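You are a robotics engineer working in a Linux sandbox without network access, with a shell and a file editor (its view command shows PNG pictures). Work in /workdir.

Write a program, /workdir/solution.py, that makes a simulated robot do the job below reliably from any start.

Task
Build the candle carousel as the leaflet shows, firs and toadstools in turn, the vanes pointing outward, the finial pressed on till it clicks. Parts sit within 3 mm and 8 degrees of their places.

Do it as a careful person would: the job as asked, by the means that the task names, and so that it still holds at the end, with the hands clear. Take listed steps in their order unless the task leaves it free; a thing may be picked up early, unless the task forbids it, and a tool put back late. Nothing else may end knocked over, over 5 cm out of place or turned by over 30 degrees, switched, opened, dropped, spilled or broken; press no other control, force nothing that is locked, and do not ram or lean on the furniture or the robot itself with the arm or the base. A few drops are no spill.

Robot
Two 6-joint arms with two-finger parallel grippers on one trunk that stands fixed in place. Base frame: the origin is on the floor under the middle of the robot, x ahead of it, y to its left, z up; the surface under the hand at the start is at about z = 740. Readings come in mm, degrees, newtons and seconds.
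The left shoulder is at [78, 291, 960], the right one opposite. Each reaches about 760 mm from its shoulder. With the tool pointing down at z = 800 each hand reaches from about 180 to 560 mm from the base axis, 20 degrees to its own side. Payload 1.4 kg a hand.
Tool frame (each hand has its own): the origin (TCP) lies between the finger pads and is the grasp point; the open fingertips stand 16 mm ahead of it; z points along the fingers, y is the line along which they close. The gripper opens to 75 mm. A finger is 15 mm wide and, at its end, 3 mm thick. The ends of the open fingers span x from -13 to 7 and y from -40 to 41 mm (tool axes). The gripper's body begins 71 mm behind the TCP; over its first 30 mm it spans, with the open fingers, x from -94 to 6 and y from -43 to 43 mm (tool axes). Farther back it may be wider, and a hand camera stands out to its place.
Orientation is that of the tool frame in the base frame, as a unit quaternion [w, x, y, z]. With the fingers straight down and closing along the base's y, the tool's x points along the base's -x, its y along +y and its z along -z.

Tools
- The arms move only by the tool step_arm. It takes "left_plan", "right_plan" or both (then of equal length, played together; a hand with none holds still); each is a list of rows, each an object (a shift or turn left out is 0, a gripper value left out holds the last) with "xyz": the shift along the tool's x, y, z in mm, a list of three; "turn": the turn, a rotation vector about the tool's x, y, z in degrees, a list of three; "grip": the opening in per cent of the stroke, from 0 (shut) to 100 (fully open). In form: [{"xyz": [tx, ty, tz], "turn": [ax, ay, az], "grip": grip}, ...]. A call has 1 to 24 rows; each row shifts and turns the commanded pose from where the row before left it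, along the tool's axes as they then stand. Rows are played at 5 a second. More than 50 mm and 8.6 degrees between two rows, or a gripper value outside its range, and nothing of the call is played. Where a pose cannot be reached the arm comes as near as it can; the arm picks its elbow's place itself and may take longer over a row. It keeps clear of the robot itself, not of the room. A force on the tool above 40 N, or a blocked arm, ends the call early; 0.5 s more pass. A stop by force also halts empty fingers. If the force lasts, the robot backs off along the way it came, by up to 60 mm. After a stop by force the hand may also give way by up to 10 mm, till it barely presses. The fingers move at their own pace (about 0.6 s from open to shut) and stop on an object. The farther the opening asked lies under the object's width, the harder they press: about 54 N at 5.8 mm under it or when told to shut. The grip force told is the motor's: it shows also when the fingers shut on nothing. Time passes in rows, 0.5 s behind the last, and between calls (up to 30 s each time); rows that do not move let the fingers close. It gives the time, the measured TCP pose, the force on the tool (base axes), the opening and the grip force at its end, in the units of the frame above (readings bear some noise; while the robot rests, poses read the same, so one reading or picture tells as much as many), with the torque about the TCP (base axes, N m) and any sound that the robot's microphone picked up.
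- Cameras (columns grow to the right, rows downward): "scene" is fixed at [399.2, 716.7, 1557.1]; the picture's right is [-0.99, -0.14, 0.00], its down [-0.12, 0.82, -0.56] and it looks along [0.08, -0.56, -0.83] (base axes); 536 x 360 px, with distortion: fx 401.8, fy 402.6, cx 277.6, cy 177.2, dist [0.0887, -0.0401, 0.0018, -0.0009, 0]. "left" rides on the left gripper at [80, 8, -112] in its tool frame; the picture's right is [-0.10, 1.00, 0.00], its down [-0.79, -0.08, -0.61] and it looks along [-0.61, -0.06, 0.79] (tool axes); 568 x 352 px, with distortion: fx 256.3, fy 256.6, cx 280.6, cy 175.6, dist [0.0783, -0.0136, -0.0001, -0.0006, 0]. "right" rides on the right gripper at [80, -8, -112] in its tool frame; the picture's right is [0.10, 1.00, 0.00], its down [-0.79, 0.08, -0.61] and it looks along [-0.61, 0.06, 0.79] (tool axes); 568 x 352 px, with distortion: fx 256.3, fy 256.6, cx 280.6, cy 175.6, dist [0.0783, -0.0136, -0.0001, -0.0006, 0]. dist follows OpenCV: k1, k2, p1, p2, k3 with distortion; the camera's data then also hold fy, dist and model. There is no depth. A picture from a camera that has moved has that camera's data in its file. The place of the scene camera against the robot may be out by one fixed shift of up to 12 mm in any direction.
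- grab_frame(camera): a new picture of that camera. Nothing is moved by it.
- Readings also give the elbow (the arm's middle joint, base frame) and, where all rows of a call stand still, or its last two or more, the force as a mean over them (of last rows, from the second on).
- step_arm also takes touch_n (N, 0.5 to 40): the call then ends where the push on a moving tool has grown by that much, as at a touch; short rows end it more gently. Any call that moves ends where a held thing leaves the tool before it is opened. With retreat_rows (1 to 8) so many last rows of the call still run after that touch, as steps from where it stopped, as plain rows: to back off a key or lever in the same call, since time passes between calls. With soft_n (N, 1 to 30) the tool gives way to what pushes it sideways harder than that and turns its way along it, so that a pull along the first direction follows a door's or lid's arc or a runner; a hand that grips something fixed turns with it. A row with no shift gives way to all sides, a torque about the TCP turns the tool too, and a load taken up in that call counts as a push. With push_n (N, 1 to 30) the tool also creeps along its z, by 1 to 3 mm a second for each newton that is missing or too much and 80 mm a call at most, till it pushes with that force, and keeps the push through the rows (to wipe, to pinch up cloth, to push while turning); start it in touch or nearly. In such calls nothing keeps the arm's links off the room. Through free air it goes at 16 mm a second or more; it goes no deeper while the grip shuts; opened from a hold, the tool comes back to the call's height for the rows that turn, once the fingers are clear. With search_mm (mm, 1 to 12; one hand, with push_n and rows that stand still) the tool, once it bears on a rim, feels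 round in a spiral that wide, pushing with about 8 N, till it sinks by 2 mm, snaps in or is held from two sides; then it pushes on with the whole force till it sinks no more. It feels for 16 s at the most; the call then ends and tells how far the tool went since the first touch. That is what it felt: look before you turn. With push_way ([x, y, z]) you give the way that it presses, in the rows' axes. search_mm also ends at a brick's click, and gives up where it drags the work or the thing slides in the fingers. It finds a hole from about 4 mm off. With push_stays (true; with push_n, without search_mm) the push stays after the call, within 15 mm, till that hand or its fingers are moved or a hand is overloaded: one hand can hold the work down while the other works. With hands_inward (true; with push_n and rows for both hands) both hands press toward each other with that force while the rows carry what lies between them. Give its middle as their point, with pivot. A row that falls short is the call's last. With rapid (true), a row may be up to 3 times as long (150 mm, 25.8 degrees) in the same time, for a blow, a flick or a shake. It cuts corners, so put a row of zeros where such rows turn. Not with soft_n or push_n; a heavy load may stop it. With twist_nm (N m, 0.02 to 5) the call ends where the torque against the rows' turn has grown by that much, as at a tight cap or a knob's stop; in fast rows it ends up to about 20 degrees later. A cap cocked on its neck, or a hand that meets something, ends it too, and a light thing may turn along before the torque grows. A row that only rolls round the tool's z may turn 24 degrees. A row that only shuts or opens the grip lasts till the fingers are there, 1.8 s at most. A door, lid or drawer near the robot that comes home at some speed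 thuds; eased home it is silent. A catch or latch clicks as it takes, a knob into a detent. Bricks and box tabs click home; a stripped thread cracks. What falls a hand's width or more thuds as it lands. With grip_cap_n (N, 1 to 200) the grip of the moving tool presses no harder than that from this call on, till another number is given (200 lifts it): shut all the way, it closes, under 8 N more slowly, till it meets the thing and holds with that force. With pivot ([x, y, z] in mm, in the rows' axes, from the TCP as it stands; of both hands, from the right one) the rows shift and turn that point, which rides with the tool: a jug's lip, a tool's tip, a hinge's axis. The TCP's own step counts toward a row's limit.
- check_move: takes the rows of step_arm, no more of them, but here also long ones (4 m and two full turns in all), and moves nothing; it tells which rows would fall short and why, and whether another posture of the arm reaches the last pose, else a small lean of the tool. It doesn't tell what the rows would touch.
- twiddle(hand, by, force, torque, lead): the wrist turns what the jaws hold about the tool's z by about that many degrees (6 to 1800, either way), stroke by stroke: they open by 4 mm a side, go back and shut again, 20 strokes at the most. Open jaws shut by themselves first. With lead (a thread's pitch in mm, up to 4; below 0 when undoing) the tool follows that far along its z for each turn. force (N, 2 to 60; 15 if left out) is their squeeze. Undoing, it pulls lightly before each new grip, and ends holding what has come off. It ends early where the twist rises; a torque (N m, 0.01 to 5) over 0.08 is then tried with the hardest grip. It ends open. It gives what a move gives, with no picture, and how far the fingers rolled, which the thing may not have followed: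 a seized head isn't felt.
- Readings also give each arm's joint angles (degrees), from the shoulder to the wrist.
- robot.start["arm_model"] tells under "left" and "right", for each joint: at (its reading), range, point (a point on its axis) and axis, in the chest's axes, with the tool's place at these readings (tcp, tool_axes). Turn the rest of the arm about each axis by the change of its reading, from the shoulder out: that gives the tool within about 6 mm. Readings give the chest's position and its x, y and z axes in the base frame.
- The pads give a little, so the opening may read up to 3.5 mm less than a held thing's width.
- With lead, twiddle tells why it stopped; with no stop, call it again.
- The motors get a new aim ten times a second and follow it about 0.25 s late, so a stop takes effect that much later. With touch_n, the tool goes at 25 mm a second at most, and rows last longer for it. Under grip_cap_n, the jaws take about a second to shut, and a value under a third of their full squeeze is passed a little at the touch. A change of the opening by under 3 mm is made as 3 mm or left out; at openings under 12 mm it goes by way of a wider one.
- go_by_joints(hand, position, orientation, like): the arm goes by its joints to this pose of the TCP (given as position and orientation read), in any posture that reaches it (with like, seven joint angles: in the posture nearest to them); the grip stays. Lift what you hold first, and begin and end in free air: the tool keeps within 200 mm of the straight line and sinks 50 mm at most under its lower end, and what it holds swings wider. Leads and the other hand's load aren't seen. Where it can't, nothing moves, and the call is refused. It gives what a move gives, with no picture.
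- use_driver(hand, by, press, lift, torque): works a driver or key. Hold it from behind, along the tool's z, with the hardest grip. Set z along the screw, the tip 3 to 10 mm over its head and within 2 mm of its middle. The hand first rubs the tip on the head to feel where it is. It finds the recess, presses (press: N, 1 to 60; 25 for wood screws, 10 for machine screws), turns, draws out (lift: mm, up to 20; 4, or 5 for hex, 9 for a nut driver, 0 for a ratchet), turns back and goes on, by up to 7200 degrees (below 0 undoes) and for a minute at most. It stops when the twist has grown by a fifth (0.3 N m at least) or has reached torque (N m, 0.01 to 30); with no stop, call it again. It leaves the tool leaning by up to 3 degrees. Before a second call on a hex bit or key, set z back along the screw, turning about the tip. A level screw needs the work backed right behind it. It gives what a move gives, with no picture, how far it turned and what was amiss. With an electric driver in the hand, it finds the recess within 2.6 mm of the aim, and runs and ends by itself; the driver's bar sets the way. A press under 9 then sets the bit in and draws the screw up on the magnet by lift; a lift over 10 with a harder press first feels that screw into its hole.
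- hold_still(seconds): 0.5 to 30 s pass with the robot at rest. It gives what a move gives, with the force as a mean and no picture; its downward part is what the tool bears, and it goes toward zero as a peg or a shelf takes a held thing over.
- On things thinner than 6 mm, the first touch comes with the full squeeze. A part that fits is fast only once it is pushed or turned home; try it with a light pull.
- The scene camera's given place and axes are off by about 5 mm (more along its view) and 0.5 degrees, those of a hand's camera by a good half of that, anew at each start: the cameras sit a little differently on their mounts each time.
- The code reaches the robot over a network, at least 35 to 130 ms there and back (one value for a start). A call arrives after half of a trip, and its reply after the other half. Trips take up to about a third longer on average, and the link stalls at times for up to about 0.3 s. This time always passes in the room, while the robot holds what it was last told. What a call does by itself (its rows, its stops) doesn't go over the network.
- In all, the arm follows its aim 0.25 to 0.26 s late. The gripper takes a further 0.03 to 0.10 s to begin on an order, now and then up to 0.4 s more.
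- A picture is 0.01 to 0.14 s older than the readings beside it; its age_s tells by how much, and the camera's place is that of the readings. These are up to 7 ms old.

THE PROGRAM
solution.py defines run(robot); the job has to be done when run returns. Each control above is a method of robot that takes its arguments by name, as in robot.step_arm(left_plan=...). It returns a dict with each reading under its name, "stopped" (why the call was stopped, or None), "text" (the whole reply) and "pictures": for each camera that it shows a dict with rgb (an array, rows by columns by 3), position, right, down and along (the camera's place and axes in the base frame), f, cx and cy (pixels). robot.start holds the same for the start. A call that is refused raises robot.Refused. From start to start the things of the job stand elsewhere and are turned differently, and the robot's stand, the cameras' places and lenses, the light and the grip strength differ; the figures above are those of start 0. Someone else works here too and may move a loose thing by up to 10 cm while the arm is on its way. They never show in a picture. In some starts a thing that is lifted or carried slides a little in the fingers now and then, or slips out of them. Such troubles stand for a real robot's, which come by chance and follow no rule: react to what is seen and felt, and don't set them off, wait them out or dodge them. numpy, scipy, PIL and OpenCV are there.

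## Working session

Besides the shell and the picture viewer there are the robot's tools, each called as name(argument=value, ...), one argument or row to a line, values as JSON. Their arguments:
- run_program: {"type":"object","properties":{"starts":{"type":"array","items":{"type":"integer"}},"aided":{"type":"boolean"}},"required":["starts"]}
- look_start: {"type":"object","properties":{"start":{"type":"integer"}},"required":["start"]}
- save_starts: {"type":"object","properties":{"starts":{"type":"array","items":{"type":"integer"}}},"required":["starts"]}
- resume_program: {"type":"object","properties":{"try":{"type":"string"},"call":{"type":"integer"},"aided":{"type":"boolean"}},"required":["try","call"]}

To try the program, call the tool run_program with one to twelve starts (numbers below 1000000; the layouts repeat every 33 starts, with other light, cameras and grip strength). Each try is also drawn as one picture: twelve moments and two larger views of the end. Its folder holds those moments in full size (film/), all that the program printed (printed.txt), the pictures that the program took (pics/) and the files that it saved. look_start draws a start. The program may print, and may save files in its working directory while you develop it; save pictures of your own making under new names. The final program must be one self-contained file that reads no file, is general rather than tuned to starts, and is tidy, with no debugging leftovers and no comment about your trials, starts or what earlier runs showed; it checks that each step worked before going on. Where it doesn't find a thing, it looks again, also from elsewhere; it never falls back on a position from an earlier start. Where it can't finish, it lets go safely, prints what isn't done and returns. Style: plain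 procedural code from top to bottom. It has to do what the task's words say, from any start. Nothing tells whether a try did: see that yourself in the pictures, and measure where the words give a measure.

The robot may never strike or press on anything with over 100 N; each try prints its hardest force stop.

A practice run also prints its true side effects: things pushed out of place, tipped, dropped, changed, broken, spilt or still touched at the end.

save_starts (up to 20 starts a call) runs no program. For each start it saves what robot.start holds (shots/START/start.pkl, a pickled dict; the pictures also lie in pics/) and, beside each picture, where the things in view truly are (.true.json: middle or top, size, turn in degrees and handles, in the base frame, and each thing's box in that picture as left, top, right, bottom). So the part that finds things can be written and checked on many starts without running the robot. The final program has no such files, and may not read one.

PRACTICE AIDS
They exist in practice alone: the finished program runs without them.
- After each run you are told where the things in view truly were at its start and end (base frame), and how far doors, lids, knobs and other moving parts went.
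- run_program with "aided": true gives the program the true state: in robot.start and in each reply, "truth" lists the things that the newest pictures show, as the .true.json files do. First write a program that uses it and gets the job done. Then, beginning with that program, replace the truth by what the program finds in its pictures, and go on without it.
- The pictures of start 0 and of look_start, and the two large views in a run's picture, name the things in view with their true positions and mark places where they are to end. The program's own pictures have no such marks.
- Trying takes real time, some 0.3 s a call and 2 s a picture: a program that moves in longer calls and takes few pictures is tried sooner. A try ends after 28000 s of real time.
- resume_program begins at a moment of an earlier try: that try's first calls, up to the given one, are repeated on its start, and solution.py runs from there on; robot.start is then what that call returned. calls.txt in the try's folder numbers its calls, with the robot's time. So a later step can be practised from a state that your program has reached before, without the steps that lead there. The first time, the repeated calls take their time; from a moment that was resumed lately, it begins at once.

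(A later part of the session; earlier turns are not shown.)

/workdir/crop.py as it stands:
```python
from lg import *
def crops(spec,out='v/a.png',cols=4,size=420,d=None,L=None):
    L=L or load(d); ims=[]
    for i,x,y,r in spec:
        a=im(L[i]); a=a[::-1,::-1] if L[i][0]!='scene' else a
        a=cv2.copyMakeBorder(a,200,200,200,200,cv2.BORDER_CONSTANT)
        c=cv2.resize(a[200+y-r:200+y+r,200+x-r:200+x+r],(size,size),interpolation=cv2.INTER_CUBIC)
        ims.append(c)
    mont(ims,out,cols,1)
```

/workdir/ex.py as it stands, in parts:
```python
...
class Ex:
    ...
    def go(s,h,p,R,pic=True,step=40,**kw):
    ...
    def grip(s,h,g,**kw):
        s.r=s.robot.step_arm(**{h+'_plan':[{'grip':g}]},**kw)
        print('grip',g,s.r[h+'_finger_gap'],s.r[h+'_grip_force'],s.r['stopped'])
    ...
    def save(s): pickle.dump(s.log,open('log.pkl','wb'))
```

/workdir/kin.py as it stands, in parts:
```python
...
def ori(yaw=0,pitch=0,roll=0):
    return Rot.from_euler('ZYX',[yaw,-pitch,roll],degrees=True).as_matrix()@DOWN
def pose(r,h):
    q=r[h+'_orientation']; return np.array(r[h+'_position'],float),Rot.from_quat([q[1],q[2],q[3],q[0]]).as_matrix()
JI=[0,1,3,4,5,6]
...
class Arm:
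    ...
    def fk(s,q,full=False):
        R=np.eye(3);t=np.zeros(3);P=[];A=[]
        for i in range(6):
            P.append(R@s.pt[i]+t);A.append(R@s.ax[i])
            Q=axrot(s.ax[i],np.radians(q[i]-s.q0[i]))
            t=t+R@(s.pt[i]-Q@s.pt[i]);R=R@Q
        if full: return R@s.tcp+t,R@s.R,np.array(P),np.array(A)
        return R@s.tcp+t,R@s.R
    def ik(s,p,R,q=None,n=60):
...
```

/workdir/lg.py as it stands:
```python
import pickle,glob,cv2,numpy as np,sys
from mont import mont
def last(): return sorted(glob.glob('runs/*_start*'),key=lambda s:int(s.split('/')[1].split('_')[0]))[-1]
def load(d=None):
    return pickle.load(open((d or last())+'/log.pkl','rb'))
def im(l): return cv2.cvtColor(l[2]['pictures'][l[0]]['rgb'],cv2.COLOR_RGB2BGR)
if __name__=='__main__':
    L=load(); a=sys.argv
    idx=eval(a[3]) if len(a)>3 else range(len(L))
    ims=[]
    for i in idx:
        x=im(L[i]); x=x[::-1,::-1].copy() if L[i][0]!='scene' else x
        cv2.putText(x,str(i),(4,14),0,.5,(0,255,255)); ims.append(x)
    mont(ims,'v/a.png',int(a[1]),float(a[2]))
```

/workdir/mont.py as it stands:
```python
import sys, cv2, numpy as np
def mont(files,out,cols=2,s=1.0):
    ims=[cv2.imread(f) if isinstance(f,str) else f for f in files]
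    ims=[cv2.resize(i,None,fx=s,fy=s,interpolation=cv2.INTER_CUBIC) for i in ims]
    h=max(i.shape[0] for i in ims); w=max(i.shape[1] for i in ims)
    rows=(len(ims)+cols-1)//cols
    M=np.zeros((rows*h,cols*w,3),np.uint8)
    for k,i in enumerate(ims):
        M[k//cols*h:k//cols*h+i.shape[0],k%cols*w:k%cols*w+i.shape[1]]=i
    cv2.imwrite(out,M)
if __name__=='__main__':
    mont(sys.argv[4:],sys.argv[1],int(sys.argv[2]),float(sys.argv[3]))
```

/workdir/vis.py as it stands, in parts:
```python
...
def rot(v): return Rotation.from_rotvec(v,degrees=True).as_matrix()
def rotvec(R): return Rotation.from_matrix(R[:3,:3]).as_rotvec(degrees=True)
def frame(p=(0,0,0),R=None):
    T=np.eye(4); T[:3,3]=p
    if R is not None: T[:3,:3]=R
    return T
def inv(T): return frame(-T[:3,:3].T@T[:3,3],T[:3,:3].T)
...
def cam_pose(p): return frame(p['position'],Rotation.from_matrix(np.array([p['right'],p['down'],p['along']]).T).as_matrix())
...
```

```bash
cd /workdir; cat > t3.py <<'EOF'
from mk import *; from lg import *; import kin,time
from scipy.optimize import least_squares
np.set_printoptions(precision=2,suppress=True,linewidth=170)
L=load('runs/007_start27'); C=pickle.load(open('cams27b.pkl','rb')); st=pickle.load(open('shots/27/start.pkl','rb'))
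for h in('left','right'):
    A=kin.Arm(st,h); D=[]
    for i,(l,c) in enumerate(zip(L,C)):
        if l[0]!=h or i==21: continue
        p,R=kin.pose(l[1],h); q=np.array(l[1][h+'_joint angles'])[kin.JI]; q,_=A.ik(p,R,q)
        qc,_=A.ik(*l[3],q); c=c.copy(); o=np.array([440,66,749]); c[:3,3]=o+(c[:3,3]-o)/1.009
        D.append((q,qc,inv(frame(p,R))@cam_pose(l[2]['pictures'][h]),c,l[1][h+'_force']))
    print(h,'cmd-read'); 
    for d in D[:12]: print(d[1]-d[0],d[0].round(0))
    M=D[0][2]
    def tau(q):
        p,R,P,X=A.fk(q,True)
        ms=[(1.0,(P[1]+P[2])/2,2),(0.9,(P[2]+P[3])/2,3),(.4,(P[3]+P[4])/2,4),(.8,P[5]+R[:,2]*40,6)]
        return np.array([sum(m*X[j]@np.cross(c-P[j],[0,0,-9.81e-3]) for m,c,k in ms if k>j) for j in range(6)])
    TA=[tau(d[0]) for d in D]
    def res(x,use):
        o=[]
        for d,t in zip(D,TA):
            q=d[0]+x[:6]+use[0]*x[18:24]*t+use[1]*x[24:30]*np.sign(d[1]-d[0])+use[2]*x[30:36]*(d[0]-A.q0)/60+use[3]*x[36:42]*np.sign(t)
            T=frame(x[6:9],rot(x[9:12]*.1))@frame(*A.fk(q))@M@frame(x[12:15],rot(x[15:18]))
            o.append(np.r_[T[:3,3]-d[3][:3,3],3*rotvec(T[:3,:3]@d[3][:3,:3].T)])
        return np.r_[np.ravel(o),x*.15]
    for use in[(0,0,0,0),(1,0,0,0),(1,1,0,0),(1,0,1,0),(1,1,1,0),(1,1,1,1)]:
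        s=least_squares(res,np.zeros(42),args=(use,)); r=s.fun[:-42].reshape(-1,6)
        print(use,r.std(0)/[1,1,1,3,3,3])
        if use in[(1,0,0,0),(1,1,1,0)]: print(s.x.reshape(-1,6)[:6])
EOF
time python3 t3.py
```

```text
left cmd-read
[ 0.   -0.19  0.66 -0.49 -0.3  -0.18] [ 22.   8. 109.  55.  78.  20.]
[ 0.16  1.03 -1.09  0.78  0.06  0.32] [28. 45. 66. 79. 89. 44.]
[ 0.17  0.26  0.05 -0.45  0.38 -0.48] [ 38.  47.  60.  74. 107.  35.]
[-0.26 -0.48 -0.19  0.03 -0.48 -0.51] [26. 34. 92. 40. 85. 28.]
[ 0.13  1.09 -1.19  0.64  0.12 -0.26] [33. 39. 71. 61. 90. 27.]
[-0.19  0.7  -0.45  0.59 -0.4  -0.3 ] [26. 42. 67. 70. 78.  3.]
[ 0.14 -0.32  0.26 -0.33 -0.12  0.07] [ 44. -17. 151.  11. 104.  19.]
[-0.18  0.7  -0.36  0.1  -0.2   0.17] [ 44.  39.  68.  75. 105.  70.]
[-0.35 -0.85  0.71 -0.76 -0.56 -0.45] [ 44.  21. 107.  30. 106.  20.]
[ 0.32 -0.42  0.26 -0.3   0.48  0.44] [ 48.  -2. 142.  11. 119.  58.]
[ 0.06  0.5  -0.55  0.15  0.25  0.24] [ 58.   5. 129.  24. 120.  61.]
[-0.18  0.74 -0.54  0.38 -0.44 -0.39] [ 27.  22. 101.  47.  84.  48.]
(0, 0, 0, 0) [0.61 0.63 0.74 0.15 0.17 0.19]
(1, 0, 0, 0) [0.6  0.64 0.68 0.14 0.17 0.19]
[[-1.54 -0.83  1.86  3.71 -3.35  0.91]
 [20.33 13.25 -7.26  3.77 -1.08 -8.96]
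 [ 0.32  0.35 -2.12 -0.09  0.96 -1.4 ]
 [-0.    0.05 -0.18  0.22  0.07  0.  ]
 [ 0.    0.    0.    0.    0.    0.  ]
 [ 0.    0.    0.    0.    0.    0.  ]]
(1, 1, 0, 0) [0.52 0.48 0.62 0.14 0.16 0.16]
(1, 0, 1, 0) [0.67 0.58 0.62 0.15 0.15 0.19]
(1, 1, 1, 0) [0.54 0.45 0.56 0.14 0.15 0.16]
[[-1.61 -0.98  2.15  3.79 -3.38  0.87]
 [19.26 13.53 -4.46  3.93 -0.74 -8.38]
 [ 0.29 -1.38 -0.76 -0.07  0.95 -1.34]
 [ 0.    0.09 -0.31  1.25  1.3   0.  ]
 [-0.13 -0.04 -0.02  0.02 -0.04  0.02]
 [ 0.51  0.24  0.56  1.04  0.81  0.07]]
(1, 1, 1, 1) [0.56 0.45 0.57 0.13 0.12 0.16]
right cmd-read
[ 0.11  0.48 -0.34  0.39 -0.13 -0.2 ] [ 45.  40.  62.  78.  90. -10.]
[ 0.05 -0.86  0.52 -0.37  0.37  0.17] [45. 25. 97. 42. 99.  4.]
[ 0.17 -0.57  0.26 -0.21 -0.08  0.48] [ 46.  20. 109.  29.  91.  10.]
[ 0.06  0.15  0.38 -0.28  0.44  0.32] [ 63.  16. 127.   2. 113.  45.]
[-0.12  0.85 -0.45  0.46 -0.09  0.33] [38. 62. 42. 67. 91. 55.]
[ 0.2  -0.72 -0.09  0.62 -0.3  -0.31] [39. 53. 58. 65. 77. 18.]
[ 0.02 -0.71  0.37 -0.15  0.08 -0.17] [ 51.  25. 106.  18.  95.   4.]
[ 0.18  0.76 -0.39  0.3   0.35  0.28] [ 52.  43.  71.  44. 101.  62.]
[-0.19  1.   -0.87  0.56  0.01 -0.1 ] [44. 51. 53. 70. 83. 27.]
[ 0.07 -0.9   0.61 -0.59  0.37 -0.32] [ 55.  32.  95.  33. 112.  24.]
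[ 0.11  0.62 -0.44  0.47 -0.16  0.34] [ 63.  42.  73.  51. 112.  68.]
[-0.35 -0.66  0.24 -0.05 -0.32 -0.34] [ 48.  22. 114.  12.  92.  11.]
(0, 0, 0, 0) [0.78 0.69 0.73 0.17 0.14 0.2 ]
(1, 0, 0, 0) [0.76 0.7  0.74 0.15 0.14 0.2 ]
[[-0.64 -0.44  0.89  0.81  0.09  0.49]
 [ 7.97  0.26 -2.99 -0.26 -0.56  4.13]
 [-0.15 -1.39 -0.16 -0.25 -0.57  0.71]
 [ 0.    0.05 -0.06  0.33  0.5  -0.  ]
 [ 0.    0.    0.    0.    0.    0.  ]
 [ 0.    0.    0.    0.    0.    0.  ]]
(1, 1, 0, 0) [0.68 0.65 0.64 0.14 0.15 0.18]
(1, 0, 1, 0) [0.76 0.63 0.59 0.13 0.12 0.18]
(1, 1, 1, 0) [0.61 0.49 0.42 0.13 0.12 0.16]
[[-1.14 -2.48  3.91  0.23  0.03  0.36]
 [ 7.93  0.14 -2.6  -1.74 -0.29  4.05]
 [-0.27 -2.66  2.11 -0.23 -0.59  0.8 ]
 [-0.    0.24 -0.56  1.68  0.72  0.  ]
 [-0.1  -0.05  0.04  0.03  0.01  0.05]
 [ 1.48 -1.06 -0.5   0.36  0.48  0.29]]
(1, 1, 1, 1) [0.59 0.43 0.41 0.12 0.13 0.17]
real	0m24.399s
user	0m28.665s
sys	0m0.228s
```

```bash
cd /workdir
cat > solution.py <<'EOF'
import sys; sys.path.insert(0,'/workdir')
from ex import *
import ex
ex.print=lambda *a,**k:None
def run(robot):
    E=Ex(robot); go=E.go; h='left'; A=E.arm[h]
    go('right',[280,-300,960],ori(),False)
    go(h,[440,66,860],ori(-20,25),False)
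    q0,_=A.ik(*E.cmd[h]); out=[]
    def goq(q,tag,n=1):
        p,R=A.fk(q); go(h,p,R,False,step=max(1e-3,np.linalg.norm(p-E.cmd[h][0])/n+1e-3))
        pm,Rm=pose(E.r,h); qm,_=A.ik(pm,Rm,q)
        out.append((tag,q.copy(),qm,np.array(E.r[h+'_joint angles'])[JI],E.r[h+'_force'],E.r['time_s']))
    q=q0.copy()
    for sg,n in((1,12),(-1,20),(1,16)):
        for i in range(n):
            q=q+sg*0.2*np.array([1,-1,1,1,1,1]); goq(q,'ramp')
    rng=np.random.default_rng(1)
    for i in range(30):
        q=q0+rng.uniform(-2,2,6); goq(q,'rand',1 if i<15 else 5)
    r=robot.hold_still(seconds=5); out.append(('hold',q,A.ik(*pose(r,h),q)[0],np.array(r[h+'_joint angles'])[JI],r[h+'_force'],r['time_s']))
    pickle.dump(out,open('ctl.pkl','wb'))
EOF
```

```text
(no output)
```

run_program(
  starts=[27],
)

```text
start 27: the program ran to its end; ended at 81 s after 81 calls; force stops 0; side effects: none; picture: runs/008_start27/film.png
truly, at the start (base frame, mm): spindle turntable middle [474.0, 266.0, 824.0], turned -90.0 degrees; fir figure middle [523.0, 453.0, 776.0], turned 171.0 degrees; toadstool figure middle [328.0, 385.0, 769.0], turned -105.0 degrees; fir figure middle [413.0, 379.0, 776.0], turned 93.0 degrees; toadstool figure middle [234.0, -15.0, 769.0], turned -105.0 degrees; turned pillar middle [474.0, 419.0, 810.0], turned -90.0 degrees; turned pillar middle [474.0, 363.0, 810.0], turned -90.0 degrees; top beam middle [289.0, 331.0, 753.0], turned -90.0 degrees; small candle middle [274.0, 141.0, 780.0], turned -90.0 degrees; small candle middle [274.0, 91.0, 780.0], turned -90.0 degrees; small candle middle [274.0, 41.0, 780.0], turned -90.0 degrees; small candle middle [274.0, -9.0, 780.0], turned -90.0 degrees; fan hub middle [257.0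, -123.0, 773.0], turned -60.0 degrees; fan vane middle [374.0, -134.0, 764.0], turned -90.0 degrees; fan vane middle [440.0, -134.0, 764.0], turned -90.0 degrees; fan vane middle [599.0, -99.0, 750.0], turned -65.0 degrees
truly, at the end (base frame, mm): spindle turntable middle [474.0, 266.0, 824.0], turned -90.0 degrees; fir figure middle [523.0, 453.0, 776.0], turned 171.0 degrees; toadstool figure middle [328.0, 385.0, 769.0], turned -105.0 degrees; fir figure middle [413.0, 379.0, 776.0], turned 93.0 degrees; toadstool figure middle [234.0, -15.0, 769.0], turned -105.0 degrees; turned pillar middle [474.0, 419.0, 810.0], turned -90.0 degrees; turned pillar middle [474.0, 363.0, 810.0], turned -90.0 degrees; top beam middle [289.0, 331.0, 753.0], turned -90.0 degrees; small candle middle [274.0, 141.0, 780.0], turned -90.0 degrees; small candle middle [274.0, 91.0, 780.0], turned -90.0 degrees; small candle middle [274.0, 41.0, 780.0], turned -90.0 degrees; small candle middle [274.0, -9.0, 780.0], turned -90.0 degrees; fan hub middle [257.0, -123.0, 773.0], turned -60.0 degrees; fan vane middle [374.0, -134.0, 764.0], turned -90.0 degrees; fan vane middle [440.0, -134.0, 764.0], turned -90.0 degrees; fan vane middle [599.0, -99.0, 750.0], turned -65.0 degrees
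```

```bash
cd /workdir; python3 - <<'EOF'
from lg import *
np.set_printoptions(precision=2,suppress=True,linewidth=170,floatmode='fixed',sign=' ')
o=pickle.load(open(last()+'/ctl.pkl','rb'))
pq=o[0][2]
for i,(t,q,qm,qr,f,ts) in enumerate(o):
    if (t=='ramp' and i<40) or (t!='ramp' and i%3==0) or t=='hold': print(t,q-qm,qm-pq,f)
    pq=qm
EOF
```

```text
ramp [ 0.39  0.67  0.19 -0.10  0.39 -0.03] [ 0.00  0.00  0.00  0.00  0.00  0.00] [1.2, -0.6, 0.3]
ramp [ 0.23  0.41 -0.09  0.06  0.34  0.05] [ 0.36  0.06  0.49  0.05  0.25  0.12] [-1.6, 2.4, -0.7]
ramp [ 0.29  0.19  0.13  0.26  0.53  0.37] [ 0.14  0.02 -0.03 -0.01  0.01 -0.12] [0.6, 0.4, -0.6]
ramp [ 0.21  0.01 -0.41  0.38  0.26  0.08] [ 0.28 -0.02  0.75  0.08  0.47  0.49] [-1.7, 1.1, -0.8]
ramp [ 0.41 -0.13 -0.24  0.59  0.56  0.25] [ 0.01 -0.06  0.03 -0.01 -0.10  0.02] [0.9, -0.9, 0.0]
ramp [ 0.38 -0.35 -0.08  0.29  0.60  0.57] [ 0.23  0.02  0.04  0.50  0.16 -0.12] [0.1, 0.6, 0.0]
ramp [ 0.50 -0.59  0.22  0.30  0.81  0.66] [ 0.08  0.05 -0.11  0.19 -0.01  0.11] [2.1, -0.7, 0.3]
ramp [ 0.10 -0.78  0.42  0.21  0.24  0.29] [ 0.60 -0.01  0.00  0.29  0.78  0.58] [1.8, -1.7, -0.9]
ramp [ 0.24 -0.71  0.22  0.53  0.41  0.44] [ 0.05 -0.27  0.39 -0.12  0.02  0.05] [2.2, -0.9, 0.2]
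ramp [ 0.28 -0.41 -0.21  0.80  0.42  0.40] [ 0.16 -0.50  0.64 -0.07  0.19  0.24] [1.9, -1.6, -0.7]
ramp [ 0.39 -0.78  0.16 -0.17  0.58  0.39] [ 0.10  0.17 -0.17  1.17  0.04  0.21] [0.8, 0.6, -1.0]
ramp [ 0.48 -0.87  0.32  0.06  0.67  0.40] [ 0.11 -0.11  0.05 -0.03  0.11  0.20] [1.9, -1.1, -0.5]
ramp [ 0.31 -0.66  0.05 -0.09  0.48  0.23] [-0.03 -0.02  0.07 -0.06 -0.01 -0.03] [0.4, 0.5, -0.3]
ramp [ 0.13 -0.48 -0.08  0.14  0.21  0.11] [-0.02  0.02 -0.07 -0.43  0.07 -0.08] [1.5, -1.1, -0.7]
ramp [ 0.04 -0.24 -0.44  0.05  0.03 -0.11] [-0.12 -0.04  0.16 -0.10 -0.02  0.02] [-0.7, 0.5, -0.3]
ramp [-0.08 -0.24 -0.15 -0.43 -0.16 -0.35] [-0.08  0.21 -0.49  0.28 -0.00  0.04] [-1.0, 0.5, -1.1]
ramp [-0.14  0.07 -0.00 -0.26 -0.19 -0.00] [-0.14 -0.12 -0.34 -0.37 -0.17 -0.54] [0.6, -1.2, 0.1]
ramp [-0.22  0.26 -0.26 -0.34 -0.29 -0.34] [-0.11  0.01  0.06 -0.13 -0.10  0.13] [-2.3, 1.9, 0.3]
ramp [-0.26  0.46 -0.20 -0.53 -0.43 -0.48] [-0.17  0.01 -0.26 -0.01 -0.06 -0.06] [-1.9, 2.0, 1.3]
ramp [-0.13  0.62 -0.33 -0.36 -0.23 -0.16] [-0.33  0.04 -0.07 -0.37 -0.40 -0.52] [-1.8, 0.1, -0.1]
ramp [-0.20  0.41 -0.19 -0.48 -0.38 -0.24] [-0.13  0.41 -0.34 -0.09 -0.05 -0.12] [-4.0, 2.0, -0.4]
ramp [-0.17  0.60 -0.31 -0.31 -0.43 -0.32] [-0.23  0.01 -0.08 -0.37 -0.15 -0.12] [-0.9, 0.4, 0.4]
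ramp [-0.14  0.70 -0.40 -0.03 -0.30 -0.08] [-0.23  0.10 -0.11 -0.47 -0.33 -0.44] [-1.7, 0.6, 0.6]
ramp [-0.31  0.62 -0.52 -0.20 -0.55 -0.26] [-0.04  0.27 -0.08 -0.03  0.05 -0.02] [-1.5, 0.8, 1.1]
ramp [-0.33  0.67 -0.56 -0.28 -0.74 -0.39] [-0.18  0.16 -0.16 -0.12 -0.01 -0.07] [-2.4, 1.4, 0.0]
ramp [-0.32  0.86 -0.76 -0.10 -0.57 -0.20] [-0.21  0.01  0.01 -0.39 -0.37 -0.39] [-3.2, 0.8, -1.0]
ramp [-0.19  0.85 -0.88  0.10 -0.39 -0.24] [-0.33  0.21 -0.09 -0.40 -0.39 -0.16] [-0.8, 0.2, 0.8]
ramp [-0.33  0.71 -0.71 -0.01 -0.62 -0.48] [-0.06  0.35 -0.37 -0.09  0.04  0.04] [-2.6, 0.3, -0.7]
ramp [-0.24  0.72 -0.67  0.11 -0.41 -0.21] [-0.29  0.19 -0.24 -0.31 -0.41 -0.46] [-2.6, 0.0, -0.5]
ramp [-0.32  0.57 -0.63 -0.10 -0.52 -0.33] [-0.13  0.35 -0.24  0.01 -0.09 -0.08] [-1.8, 1.5, -0.4]
ramp [-0.27  0.60 -0.52 -0.11 -0.43 -0.09] [-0.25  0.17 -0.30 -0.20 -0.29 -0.44] [-3.7, 2.2, 0.5]
ramp [-0.28  0.77 -0.65 -0.15 -0.43 -0.37] [-0.19  0.03 -0.07 -0.16 -0.20  0.08] [-0.8, 0.6, 0.5]
ramp [-0.06  0.65 -0.57  0.03 -0.08 -0.19] [-0.02 -0.08  0.12  0.02 -0.15  0.02] [-3.2, 2.0, -0.3]
ramp [ 0.08  0.47 -0.32  0.25  0.08  0.08] [ 0.06 -0.03 -0.06 -0.02  0.04 -0.07] [-0.7, -0.1, -0.8]
ramp [ 0.11  0.19  0.02 -0.24  0.22  0.20] [ 0.17  0.08 -0.14  0.69  0.06  0.08] [-1.2, 0.8, -0.1]
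ramp [ 0.22  0.01  0.20 -0.06  0.38  0.32] [ 0.09 -0.02  0.01  0.02  0.04  0.08] [0.9, 0.0, -0.7]
ramp [ 0.30 -0.23  0.35  0.00  0.20  0.24] [ 0.12  0.04  0.05  0.14  0.38  0.28] [1.3, -0.1, 0.3]
ramp [ 0.19 -0.53  0.50  0.02  0.16  0.26] [ 0.31  0.10  0.05  0.19  0.24  0.18] [1.8, -1.1, -0.3]
ramp [ 0.30 -0.49 -0.21  0.40  0.38  0.32] [ 0.09 -0.25  0.92 -0.18 -0.02  0.14] [2.1, -1.2, 0.2]
ramp [ 0.32 -0.62  0.01  0.53  0.56  0.61] [ 0.17 -0.06 -0.02  0.07  0.02 -0.09] [1.5, -1.7, 1.2]
rand [-0.37  0.89 -0.57  0.36 -0.35 -0.53] [-0.90  1.89 -2.63  0.44 -1.55 -0.95] [-2.1, 1.0, 0.5]
rand [-0.10 -0.90  0.16 -0.04  0.37  0.36] [-0.73 -0.69  1.13 -0.29  0.83  1.84] [3.2, -2.2, -0.5]
rand [-0.17  0.89 -0.40 -0.45  0.49 -0.27] [-2.02  0.18 -0.68 -2.20  0.03  0.02] [-2.7, 2.7, 0.3]
rand [-0.15 -0.98  0.27 -0.05  0.20 -0.17] [ 0.05 -1.32 -0.09  0.62  2.41 -1.45] [2.6, -1.5, -0.7]
rand [ 0.23 -0.12 -0.43 -0.33  0.32  0.31] [ 2.45  0.11 -0.45 -2.89  1.52  1.63] [-1.4, 1.8, -0.6]
rand [-0.21 -0.35 -0.07 -0.23 -0.37  0.20] [-0.23  0.02 -1.45 -0.61 -0.32  0.15] [1.5, -1.4, -0.3]
rand [ 0.20 -0.74 -0.37 -0.33 -0.12  0.15] [ 0.40 -0.21 -1.88 -0.76 -1.06  1.72] [-0.3, -0.4, -2.1]
rand [-0.23 -0.95 -0.35 -0.14 -0.33  0.16] [-1.95 -0.82 -1.18  0.08 -0.23  0.33] [-0.2, 0.3, -1.2]
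rand [-0.22  0.79 -0.15  0.52  0.28  0.03] [-0.87  0.11  0.41  0.50  0.54 -0.44] [0.3, -0.7, 1.4]
rand [ 0.21  0.36  0.31 -0.16  0.11  0.01] [ 1.20  0.27  0.39 -1.84  0.10  0.38] [1.2, -0.4, 0.7]
hold [ 0.15 -0.84 -0.30  0.07  0.43 -0.01] [ 0.03 -0.10 -0.06  0.05  0.05  0.01] [0.0, 0.3, -1.9]
```

```bash
cd /workdir; cat > solution.py <<'EOF'
import sys; sys.path.insert(0,'/workdir')
from ex import *
import ex
ex.print=lambda *a,**k:None
def run(robot):
    E=Ex(robot); go=E.go; h='left'; A=E.arm[h]
    go('right',[280,-300,960],ori(),False)
    R=ori(-20,25); P=np.array([440,66,850.])
    go(h,P+[0,0,20],R,False)
    out=[]
    for H,step in ((20,20),(20,7),(20,3),(10,3),(20,1.5)):
        for k in range(5):
            go(h,P+[0,0,H],R,False); go(h,P,R,False,step=step)
            out.append(((H,step),np.zeros(3),pose(E.r,h)[0]-P))
    for d in [(1,0,0),(2,0,0),(3,0,0),(0,1,0),(0,2,0),(0,3,0),(0,0,-2),(0,0,-4),(0,0,-6),(0,0,-8),(0,0,-10)]:
        for k in range(2):
            Q=P+[d[0],d[1],0]
            go(h,Q+[0,0,20],R,False); go(h,P+d,R,False,step=3)
            out.append(((20,3),np.array(d),pose(E.r,h)[0]-P-d))
    go(h,P+[0,0,20],R,False); go(h,P,R,False,step=3)
    for k in range(1,13):
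        go(h,P-[0,0,k*1.5],R,False); out.append(('steps',np.array([0,0,-k*1.5]),pose(E.r,h)[0]-E.cmd[h][0]))
    pickle.dump(out,open('ctl.pkl','wb'))
EOF
```

```text
(no output)
```

run_program(
  starts=[27],
)

```text
start 27: the program ran to its end; ended at 142 s after 110 calls; force stops 0; side effects: none; picture: runs/009_start27/film.png
truly, at the start (base frame, mm): spindle turntable middle [474.0, 266.0, 824.0], turned -90.0 degrees; fir figure middle [523.0, 453.0, 776.0], turned 171.0 degrees; toadstool figure middle [328.0, 385.0, 769.0], turned -105.0 degrees; fir figure middle [413.0, 379.0, 776.0], turned 93.0 degrees; toadstool figure middle [234.0, -15.0, 769.0], turned -105.0 degrees; turned pillar middle [474.0, 419.0, 810.0], turned -90.0 degrees; turned pillar middle [474.0, 363.0, 810.0], turned -90.0 degrees; top beam middle [289.0, 331.0, 753.0], turned -90.0 degrees; small candle middle [274.0, 141.0, 780.0], turned -90.0 degrees; small candle middle [274.0, 91.0, 780.0], turned -90.0 degrees; small candle middle [274.0, 41.0, 780.0], turned -90.0 degrees; small candle middle [274.0, -9.0, 780.0], turned -90.0 degrees; fan hub middle [257.0, -123.0, 773.0], turned -60.0 degrees; fan vane middle [374.0, -134.0, 764.0], turned -90.0 degrees; fan vane middle [440.0, -134.0, 764.0], turned -90.0 degrees; fan vane middle [599.0, -99.0, 750.0], turned -65.0 degrees
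truly, at the end (base frame, mm): spindle turntable middle [474.0, 266.0, 824.0], turned -90.0 degrees; fir figure middle [523.0, 453.0, 776.0], turned 171.0 degrees; toadstool figure middle [328.0, 385.0, 769.0], turned -105.0 degrees; fir figure middle [413.0, 379.0, 776.0], turned 93.0 degrees; toadstool figure middle [234.0, -15.0, 769.0], turned -105.0 degrees; turned pillar middle [474.0, 419.0, 810.0], turned -90.0 degrees; turned pillar middle [474.0, 363.0, 810.0], turned -90.0 degrees; top beam middle [289.0, 331.0, 753.0], turned -90.0 degrees; small candle middle [274.0, 141.0, 780.0], turned -90.0 degrees; small candle middle [274.0, 91.0, 780.0], turned -90.0 degrees; small candle middle [274.0, 41.0, 780.0], turned -90.0 degrees; small candle middle [274.0, -9.0, 780.0], turned -90.0 degrees; fan hub middle [257.0, -123.0, 773.0], turned -60.0 degrees; fan vane middle [374.0, -134.0, 764.0], turned -90.0 degrees; fan vane middle [440.0, -134.0, 764.0], turned -90.0 degrees; fan vane middle [599.0, -99.0, 750.0], turned -65.0 degrees
```

```bash
cd /workdir; python3 - <<'EOF'
from lg import *
np.set_printoptions(precision=1,suppress=True,linewidth=170,floatmode='fixed',sign=' ')
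o=pickle.load(open(last()+'/ctl.pkl','rb'))
k=None
for t,d,e in o:
    key=(t,tuple(d.tolist()) if t!='steps' else 0)
    if key!=k: print('\n',key,end=' ')
    k=key; print(e,end='')
EOF
```

```text
 ((20, 20), (0.0, 0.0, 0.0)) [ 0.5  0.0  5.3][ 1.5 -1.1  5.8][ 2.0 -0.7  6.3][ 2.4 -1.4  6.3][ 2.7 -1.2  7.1]
 ((20, 7), (0.0, 0.0, 0.0)) [ 1.7 -0.2  6.2][ 2.0 -0.8  7.0][ 1.3 -0.4  6.7][ 1.9 -0.7  6.9][ 1.9 -1.2  7.3]
 ((20, 3), (0.0, 0.0, 0.0)) [ 1.1 -0.7  6.0][ 1.7 -0.8  6.3][ 1.4 -1.0  6.5][ 1.8 -1.4  6.2][ 1.9 -1.2  6.6]
 ((10, 3), (0.0, 0.0, 0.0)) [ 1.7 -1.3  6.1][ 1.7 -1.2  5.8][ 1.6 -1.3  5.6][ 1.3 -0.9  5.2][ 1.0 -1.0  4.6]
 ((20, 1.5), (0.0, 0.0, 0.0)) [ 1.4 -0.4  5.0][ 1.4 -1.0  5.3][ 1.8 -1.0  5.5][ 1.9 -1.1  5.5][ 1.8 -1.4  5.5]
 ((20, 3), (1, 0, 0)) [ 1.2 -1.3  4.0][ 2.5 -2.1  6.1]
 ((20, 3), (2, 0, 0)) [ 2.5 -2.0  6.0][ 2.6 -2.1  5.8]
 ((20, 3), (3, 0, 0)) [ 2.4 -2.5  6.5][ 2.4 -2.6  6.5]
 ((20, 3), (0, 1, 0)) [ 1.7 -1.3  3.2][ 2.0 -1.4  3.5]
 ((20, 3), (0, 2, 0)) [ 1.9 -2.0  4.0][ 2.4 -2.1  4.0]
 ((20, 3), (0, 3, 0)) [ 1.6 -3.0  4.0][ 3.2 -3.0  5.2]
 ((20, 3), (0, 0, -2)) [ 3.1 -1.6  5.1][ 2.7 -2.2  5.2]
 ((20, 3), (0, 0, -4)) [ 2.6 -1.5  5.1][ 2.1 -1.6  5.0]
 ((20, 3), (0, 0, -6)) [ 2.2 -1.3  5.0][ 2.4 -1.9  6.3]
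 ((20, 3), (0, 0, -8)) [ 1.6 -1.3  5.7][ 1.5 -1.2  6.2]
 ((20, 3), (0, 0, -10)) [ 0.9 -1.0  6.7][ 0.7 -0.8  6.7]
 ('steps', 0) [ 1.3 -0.9  6.1][ 1.1 -0.9  5.7][ 1.2 -1.1  5.9][ 0.8 -0.7  5.2][ 0.9 -0.9  5.9][ 1.5 -1.2  5.5][ 1.2 -1.5  5.6][ 1.4 -0.8  5.4][ 1.4 -1.0  5.5][ 1.5 -1.0  5.3][ 1.8 -1.1  5.2][ 2.2 -0.7  5.4]
```

```bash
cd /workdir
cat > cal27.py <<'EOF'
from mk import *; from lg import *; import kin
from scipy.optimize import least_squares
L=load('runs/007_start27'); C=pickle.load(open('cams27b.pkl','rb')); st=pickle.load(open('shots/27/start.pkl','rb')); out={}
for h in('left','right'):
    A=kin.Arm(st,h); D=[]
    for i,(l,c) in enumerate(zip(L,C)):
        if l[0]!=h or i==21: continue
        p,R=kin.pose(l[1],h); q,_=A.ik(p,R,np.array(l[1][h+'_joint angles'])[kin.JI])
        c=c.copy(); o=np.array([440,66,749]); c[:3,3]=o+(c[:3,3]-o)/1.009
        D.append((q,c)); M=inv(frame(p,R))@cam_pose(l[2]['pictures'][h])
    def res(x):
        o=[]
        for q,c in D:
            T=frame(x[6:9],rot(x[9:12]*.1))@frame(*A.fk(q+x[:6]))@M@frame(x[12:15],rot(x[15:18]*.1))
            o.append(np.r_[T[:3,3]-c[:3,3],3*rotvec(T[:3,:3]@c[:3,:3].T)])
        return np.r_[np.ravel(o),x*.15]
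    x=least_squares(res,np.zeros(18)).x; out[h]=(x[:6],frame(x[6:9],rot(x[9:12]*.1)),M@frame(x[12:15],rot(x[15:18]*.1)))
pickle.dump(out,open('cal27.pkl','wb'))
EOF
python3 cal27.py
cat > solution.py <<'EOF'
import sys; sys.path.insert(0,'/workdir')
from ex import *
import ex,vis
ex.print=lambda *a,**k:None
CAL=pickle.load(open('/workdir/cal27.pkl','rb'))
def run(robot):
    E=Ex(robot); B=np.array([440,66,0.])
    def go(h,p,R,pic=True,tag=None):
        d,Bs,M=CAL[h]; T=vis.inv(Bs)@vis.frame(p,R); A=E.arm[h]
        q,e=A.ik(T[:3,3],T[:3,:3])
        if e>.5: print('unreach',tag); return
        E.go(h,*A.fk(q-d),pic)
        if E.r['stopped']: print(tag,E.r['stopped'])
        if pic: E.log[-1]+=(tag,)
    def look(h,t,yaw,pitch,off,tag):
        R=ori(yaw,pitch); p=np.array(t,float)-R@off
        cur=E.cmd[h]; E.go(h,[*cur[0][:2],max(cur[0][2],930)],cur[1],False)
        go(h,[*p[:2],935],R,False); go(h,p,R,True,tag)
    h='left'
    go('right',[280,-300,960],ori(),False)
    for t,tag in(((328,385,769),'toad'),((413,379,776),'fir')):
        for yaw,pit,off in((0,35,(5,0,25)),(30,38,(0,0,25)),(-30,30,(5,0,25)),(0,0,(20,0,45))): look(h,t,yaw,pit,off,tag)
    for yaw,pit,off in((0,30,(10,0,60)),(35,30,(10,0,60)),(-30,40,(10,0,60))): look(h,(474,266,800),yaw,pit,off,'tt')
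    for yaw,pit,off in((0,40,(20,0,55)),(35,40,(20,0,55)),(-30,40,(20,0,55))): look(h,(474,363,840),yaw,pit,off,'pillar')
    look(h,(474,266,880),0,45,(10,0,30),'tt')
    for yaw,pit,off in((0,0,(35,0,50)),(-50,20,(20,0,60)),(45,20,(20,0,60))): look(h,(289,331,755),yaw,pit,off,'beam')
    for yaw,pit,off in((-50,25,(10,0,45)),(-75,25,(10,0,45))): look(h,(274,141,790),yaw,pit,off,'candle')
    go(h,[280,330,960],ori(),False)
    h='right'
    for yaw,pit,off in((70,25,(5,0,45)),(40,0,(20,0,55)),(90,30,(5,0,45))): look(h,(257,-123,775),yaw,pit,off,'hub')
    for yaw,pit,off in((0,0,(20,0,35)),(0,35,(5,0,30)),(60,30,(5,0,30)),(-40,20,(5,0,30))): look(h,(440,-125,765),yaw,pit,off,'vane')
    for yaw,pit,off in((0,20,(10,0,35)),(30,35,(5,0,35)),(0,40,(5,0,35))): look(h,(590,-95,752),yaw,pit,off,'vane155')
    for yaw,pit,off in((0,0,(20,0,50)),(0,35,(5,0,45)),(40,30,(5,0,45)),(-40,30,(5,0,45))): look(h,(400,-290,760),yaw,pit,off,'finial')
    go(h,[280,-300,960],ori(),False)
    for g in(100,60,30,0):
        E.grip(h,g); robot.hold_still(seconds=1); E.grip(h,g); go(h,[400,-100,860],ori(),True,'own%d'%g)
    for g in(100,0):
        E.grip('right',g);E.grip('right',g)
        for ry,rp,lp,lR in((0,0,[380,110,930],ori(-80,50)),(60,10,[400,130,930],ori(-80,50)),(-50,10,[380,130,930],ori(-80,50)),(0,50,[380,130,900],ori(-80,55))):
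            go('left',[330,250,950],ori(-40,30),False)
            go('right',[380,-40,940],ori(ry,rp),True,'self%d'%g); go('left',lp,lR,True,'other%d'%g)
    E.save()
EOF
```

```text
(no output)
```

run_program(
  starts=[27],
)

```text
start 27: the program ran to its end; ended at 224 s after 201 calls; force stops 0; side effects: none; picture: runs/010_start27/film.png
truly, at the start (base frame, mm): spindle turntable middle [474.0, 266.0, 824.0], turned -90.0 degrees; fir figure middle [523.0, 453.0, 776.0], turned 171.0 degrees; toadstool figure middle [328.0, 385.0, 769.0], turned -105.0 degrees; fir figure middle [413.0, 379.0, 776.0], turned 93.0 degrees; toadstool figure middle [234.0, -15.0, 769.0], turned -105.0 degrees; turned pillar middle [474.0, 419.0, 810.0], turned -90.0 degrees; turned pillar middle [474.0, 363.0, 810.0], turned -90.0 degrees; top beam middle [289.0, 331.0, 753.0], turned -90.0 degrees; small candle middle [274.0, 141.0, 780.0], turned -90.0 degrees; small candle middle [274.0, 91.0, 780.0], turned -90.0 degrees; small candle middle [274.0, 41.0, 780.0], turned -90.0 degrees; small candle middle [274.0, -9.0, 780.0], turned -90.0 degrees; fan hub middle [257.0, -123.0, 773.0], turned -60.0 degrees; fan vane middle [374.0, -134.0, 764.0], turned -90.0 degrees; fan vane middle [440.0, -134.0, 764.0], turned -90.0 degrees; fan vane middle [599.0, -99.0, 750.0], turned -65.0 degrees
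truly, at the end (base frame, mm): spindle turntable middle [474.0, 266.0, 824.0], turned -90.0 degrees; fir figure middle [523.0, 453.0, 776.0], turned 171.0 degrees; toadstool figure middle [328.0, 385.0, 769.0], turned -105.0 degrees; fir figure middle [413.0, 379.0, 776.0], turned 93.0 degrees; toadstool figure middle [234.0, -15.0, 769.0], turned -105.0 degrees; turned pillar middle [474.0, 419.0, 810.0], turned -90.0 degrees; turned pillar middle [474.0, 363.0, 810.0], turned -90.0 degrees; top beam middle [289.0, 331.0, 753.0], turned -90.0 degrees; small candle middle [274.0, 141.0, 780.0], turned -90.0 degrees; small candle middle [274.0, 91.0, 780.0], turned -90.0 degrees; small candle middle [274.0, 41.0, 780.0], turned -90.0 degrees; small candle middle [274.0, -9.0, 780.0], turned -90.0 degrees; fan hub middle [257.0, -123.0, 773.0], turned -60.0 degrees; fan vane middle [374.0, -134.0, 764.0], turned -90.0 degrees; fan vane middle [440.0, -134.0, 764.0], turned -90.0 degrees; fan vane middle [599.0, -99.0, 750.0], turned -65.0 degrees
unreach None
```

```bash
cd /workdir; python3 -c "
from crop import *
L=load(); print([(i,l[3]) for i,l in enumerate(L)])
crops([(i,284,200,100) for i in range(34)],cols=7,size=240)"
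```

```text
[(0, 'toad'), (1, 'toad'), (2, 'toad'), (3, 'toad'), (4, 'fir'), (5, 'fir'), (6, 'fir'), (7, 'fir'), (8, 'tt'), (9, 'tt'), (10, 'tt'), (11, 'pillar'), (12, 'pillar'), (13, 'pillar'), (14, 'tt'), (15, 'beam'), (16, 'beam'), (17, 'beam'), (18, 'candle'), (19, 'candle'), (20, 'hub'), (21, 'hub'), (22, 'hub'), (23, 'vane'), (24, 'vane'), (25, 'vane'), (26, 'vane'), (27, 'vane155'), (28, 'vane155'), (29, 'vane155'), (30, 'finial'), (31, 'finial'), (32, 'finial'), (33, 'finial'), (34, 'own100'), (35, 'own60'), (36, 'own30'), (37, 'own0'), (38, 'self100'), (39, 'other100'), (40, 'self100'), (41, 'other100'), (42, 'self100'), (43, 'other100'), (44, 'self100'), (45, 'other100'), (46, 'self0'), (47, 'other0'), (48, 'self0'), (49, 'other0'), (50, 'self0'), (51, 'other0'), (52, 'self0'), (53, 'other0')]
```

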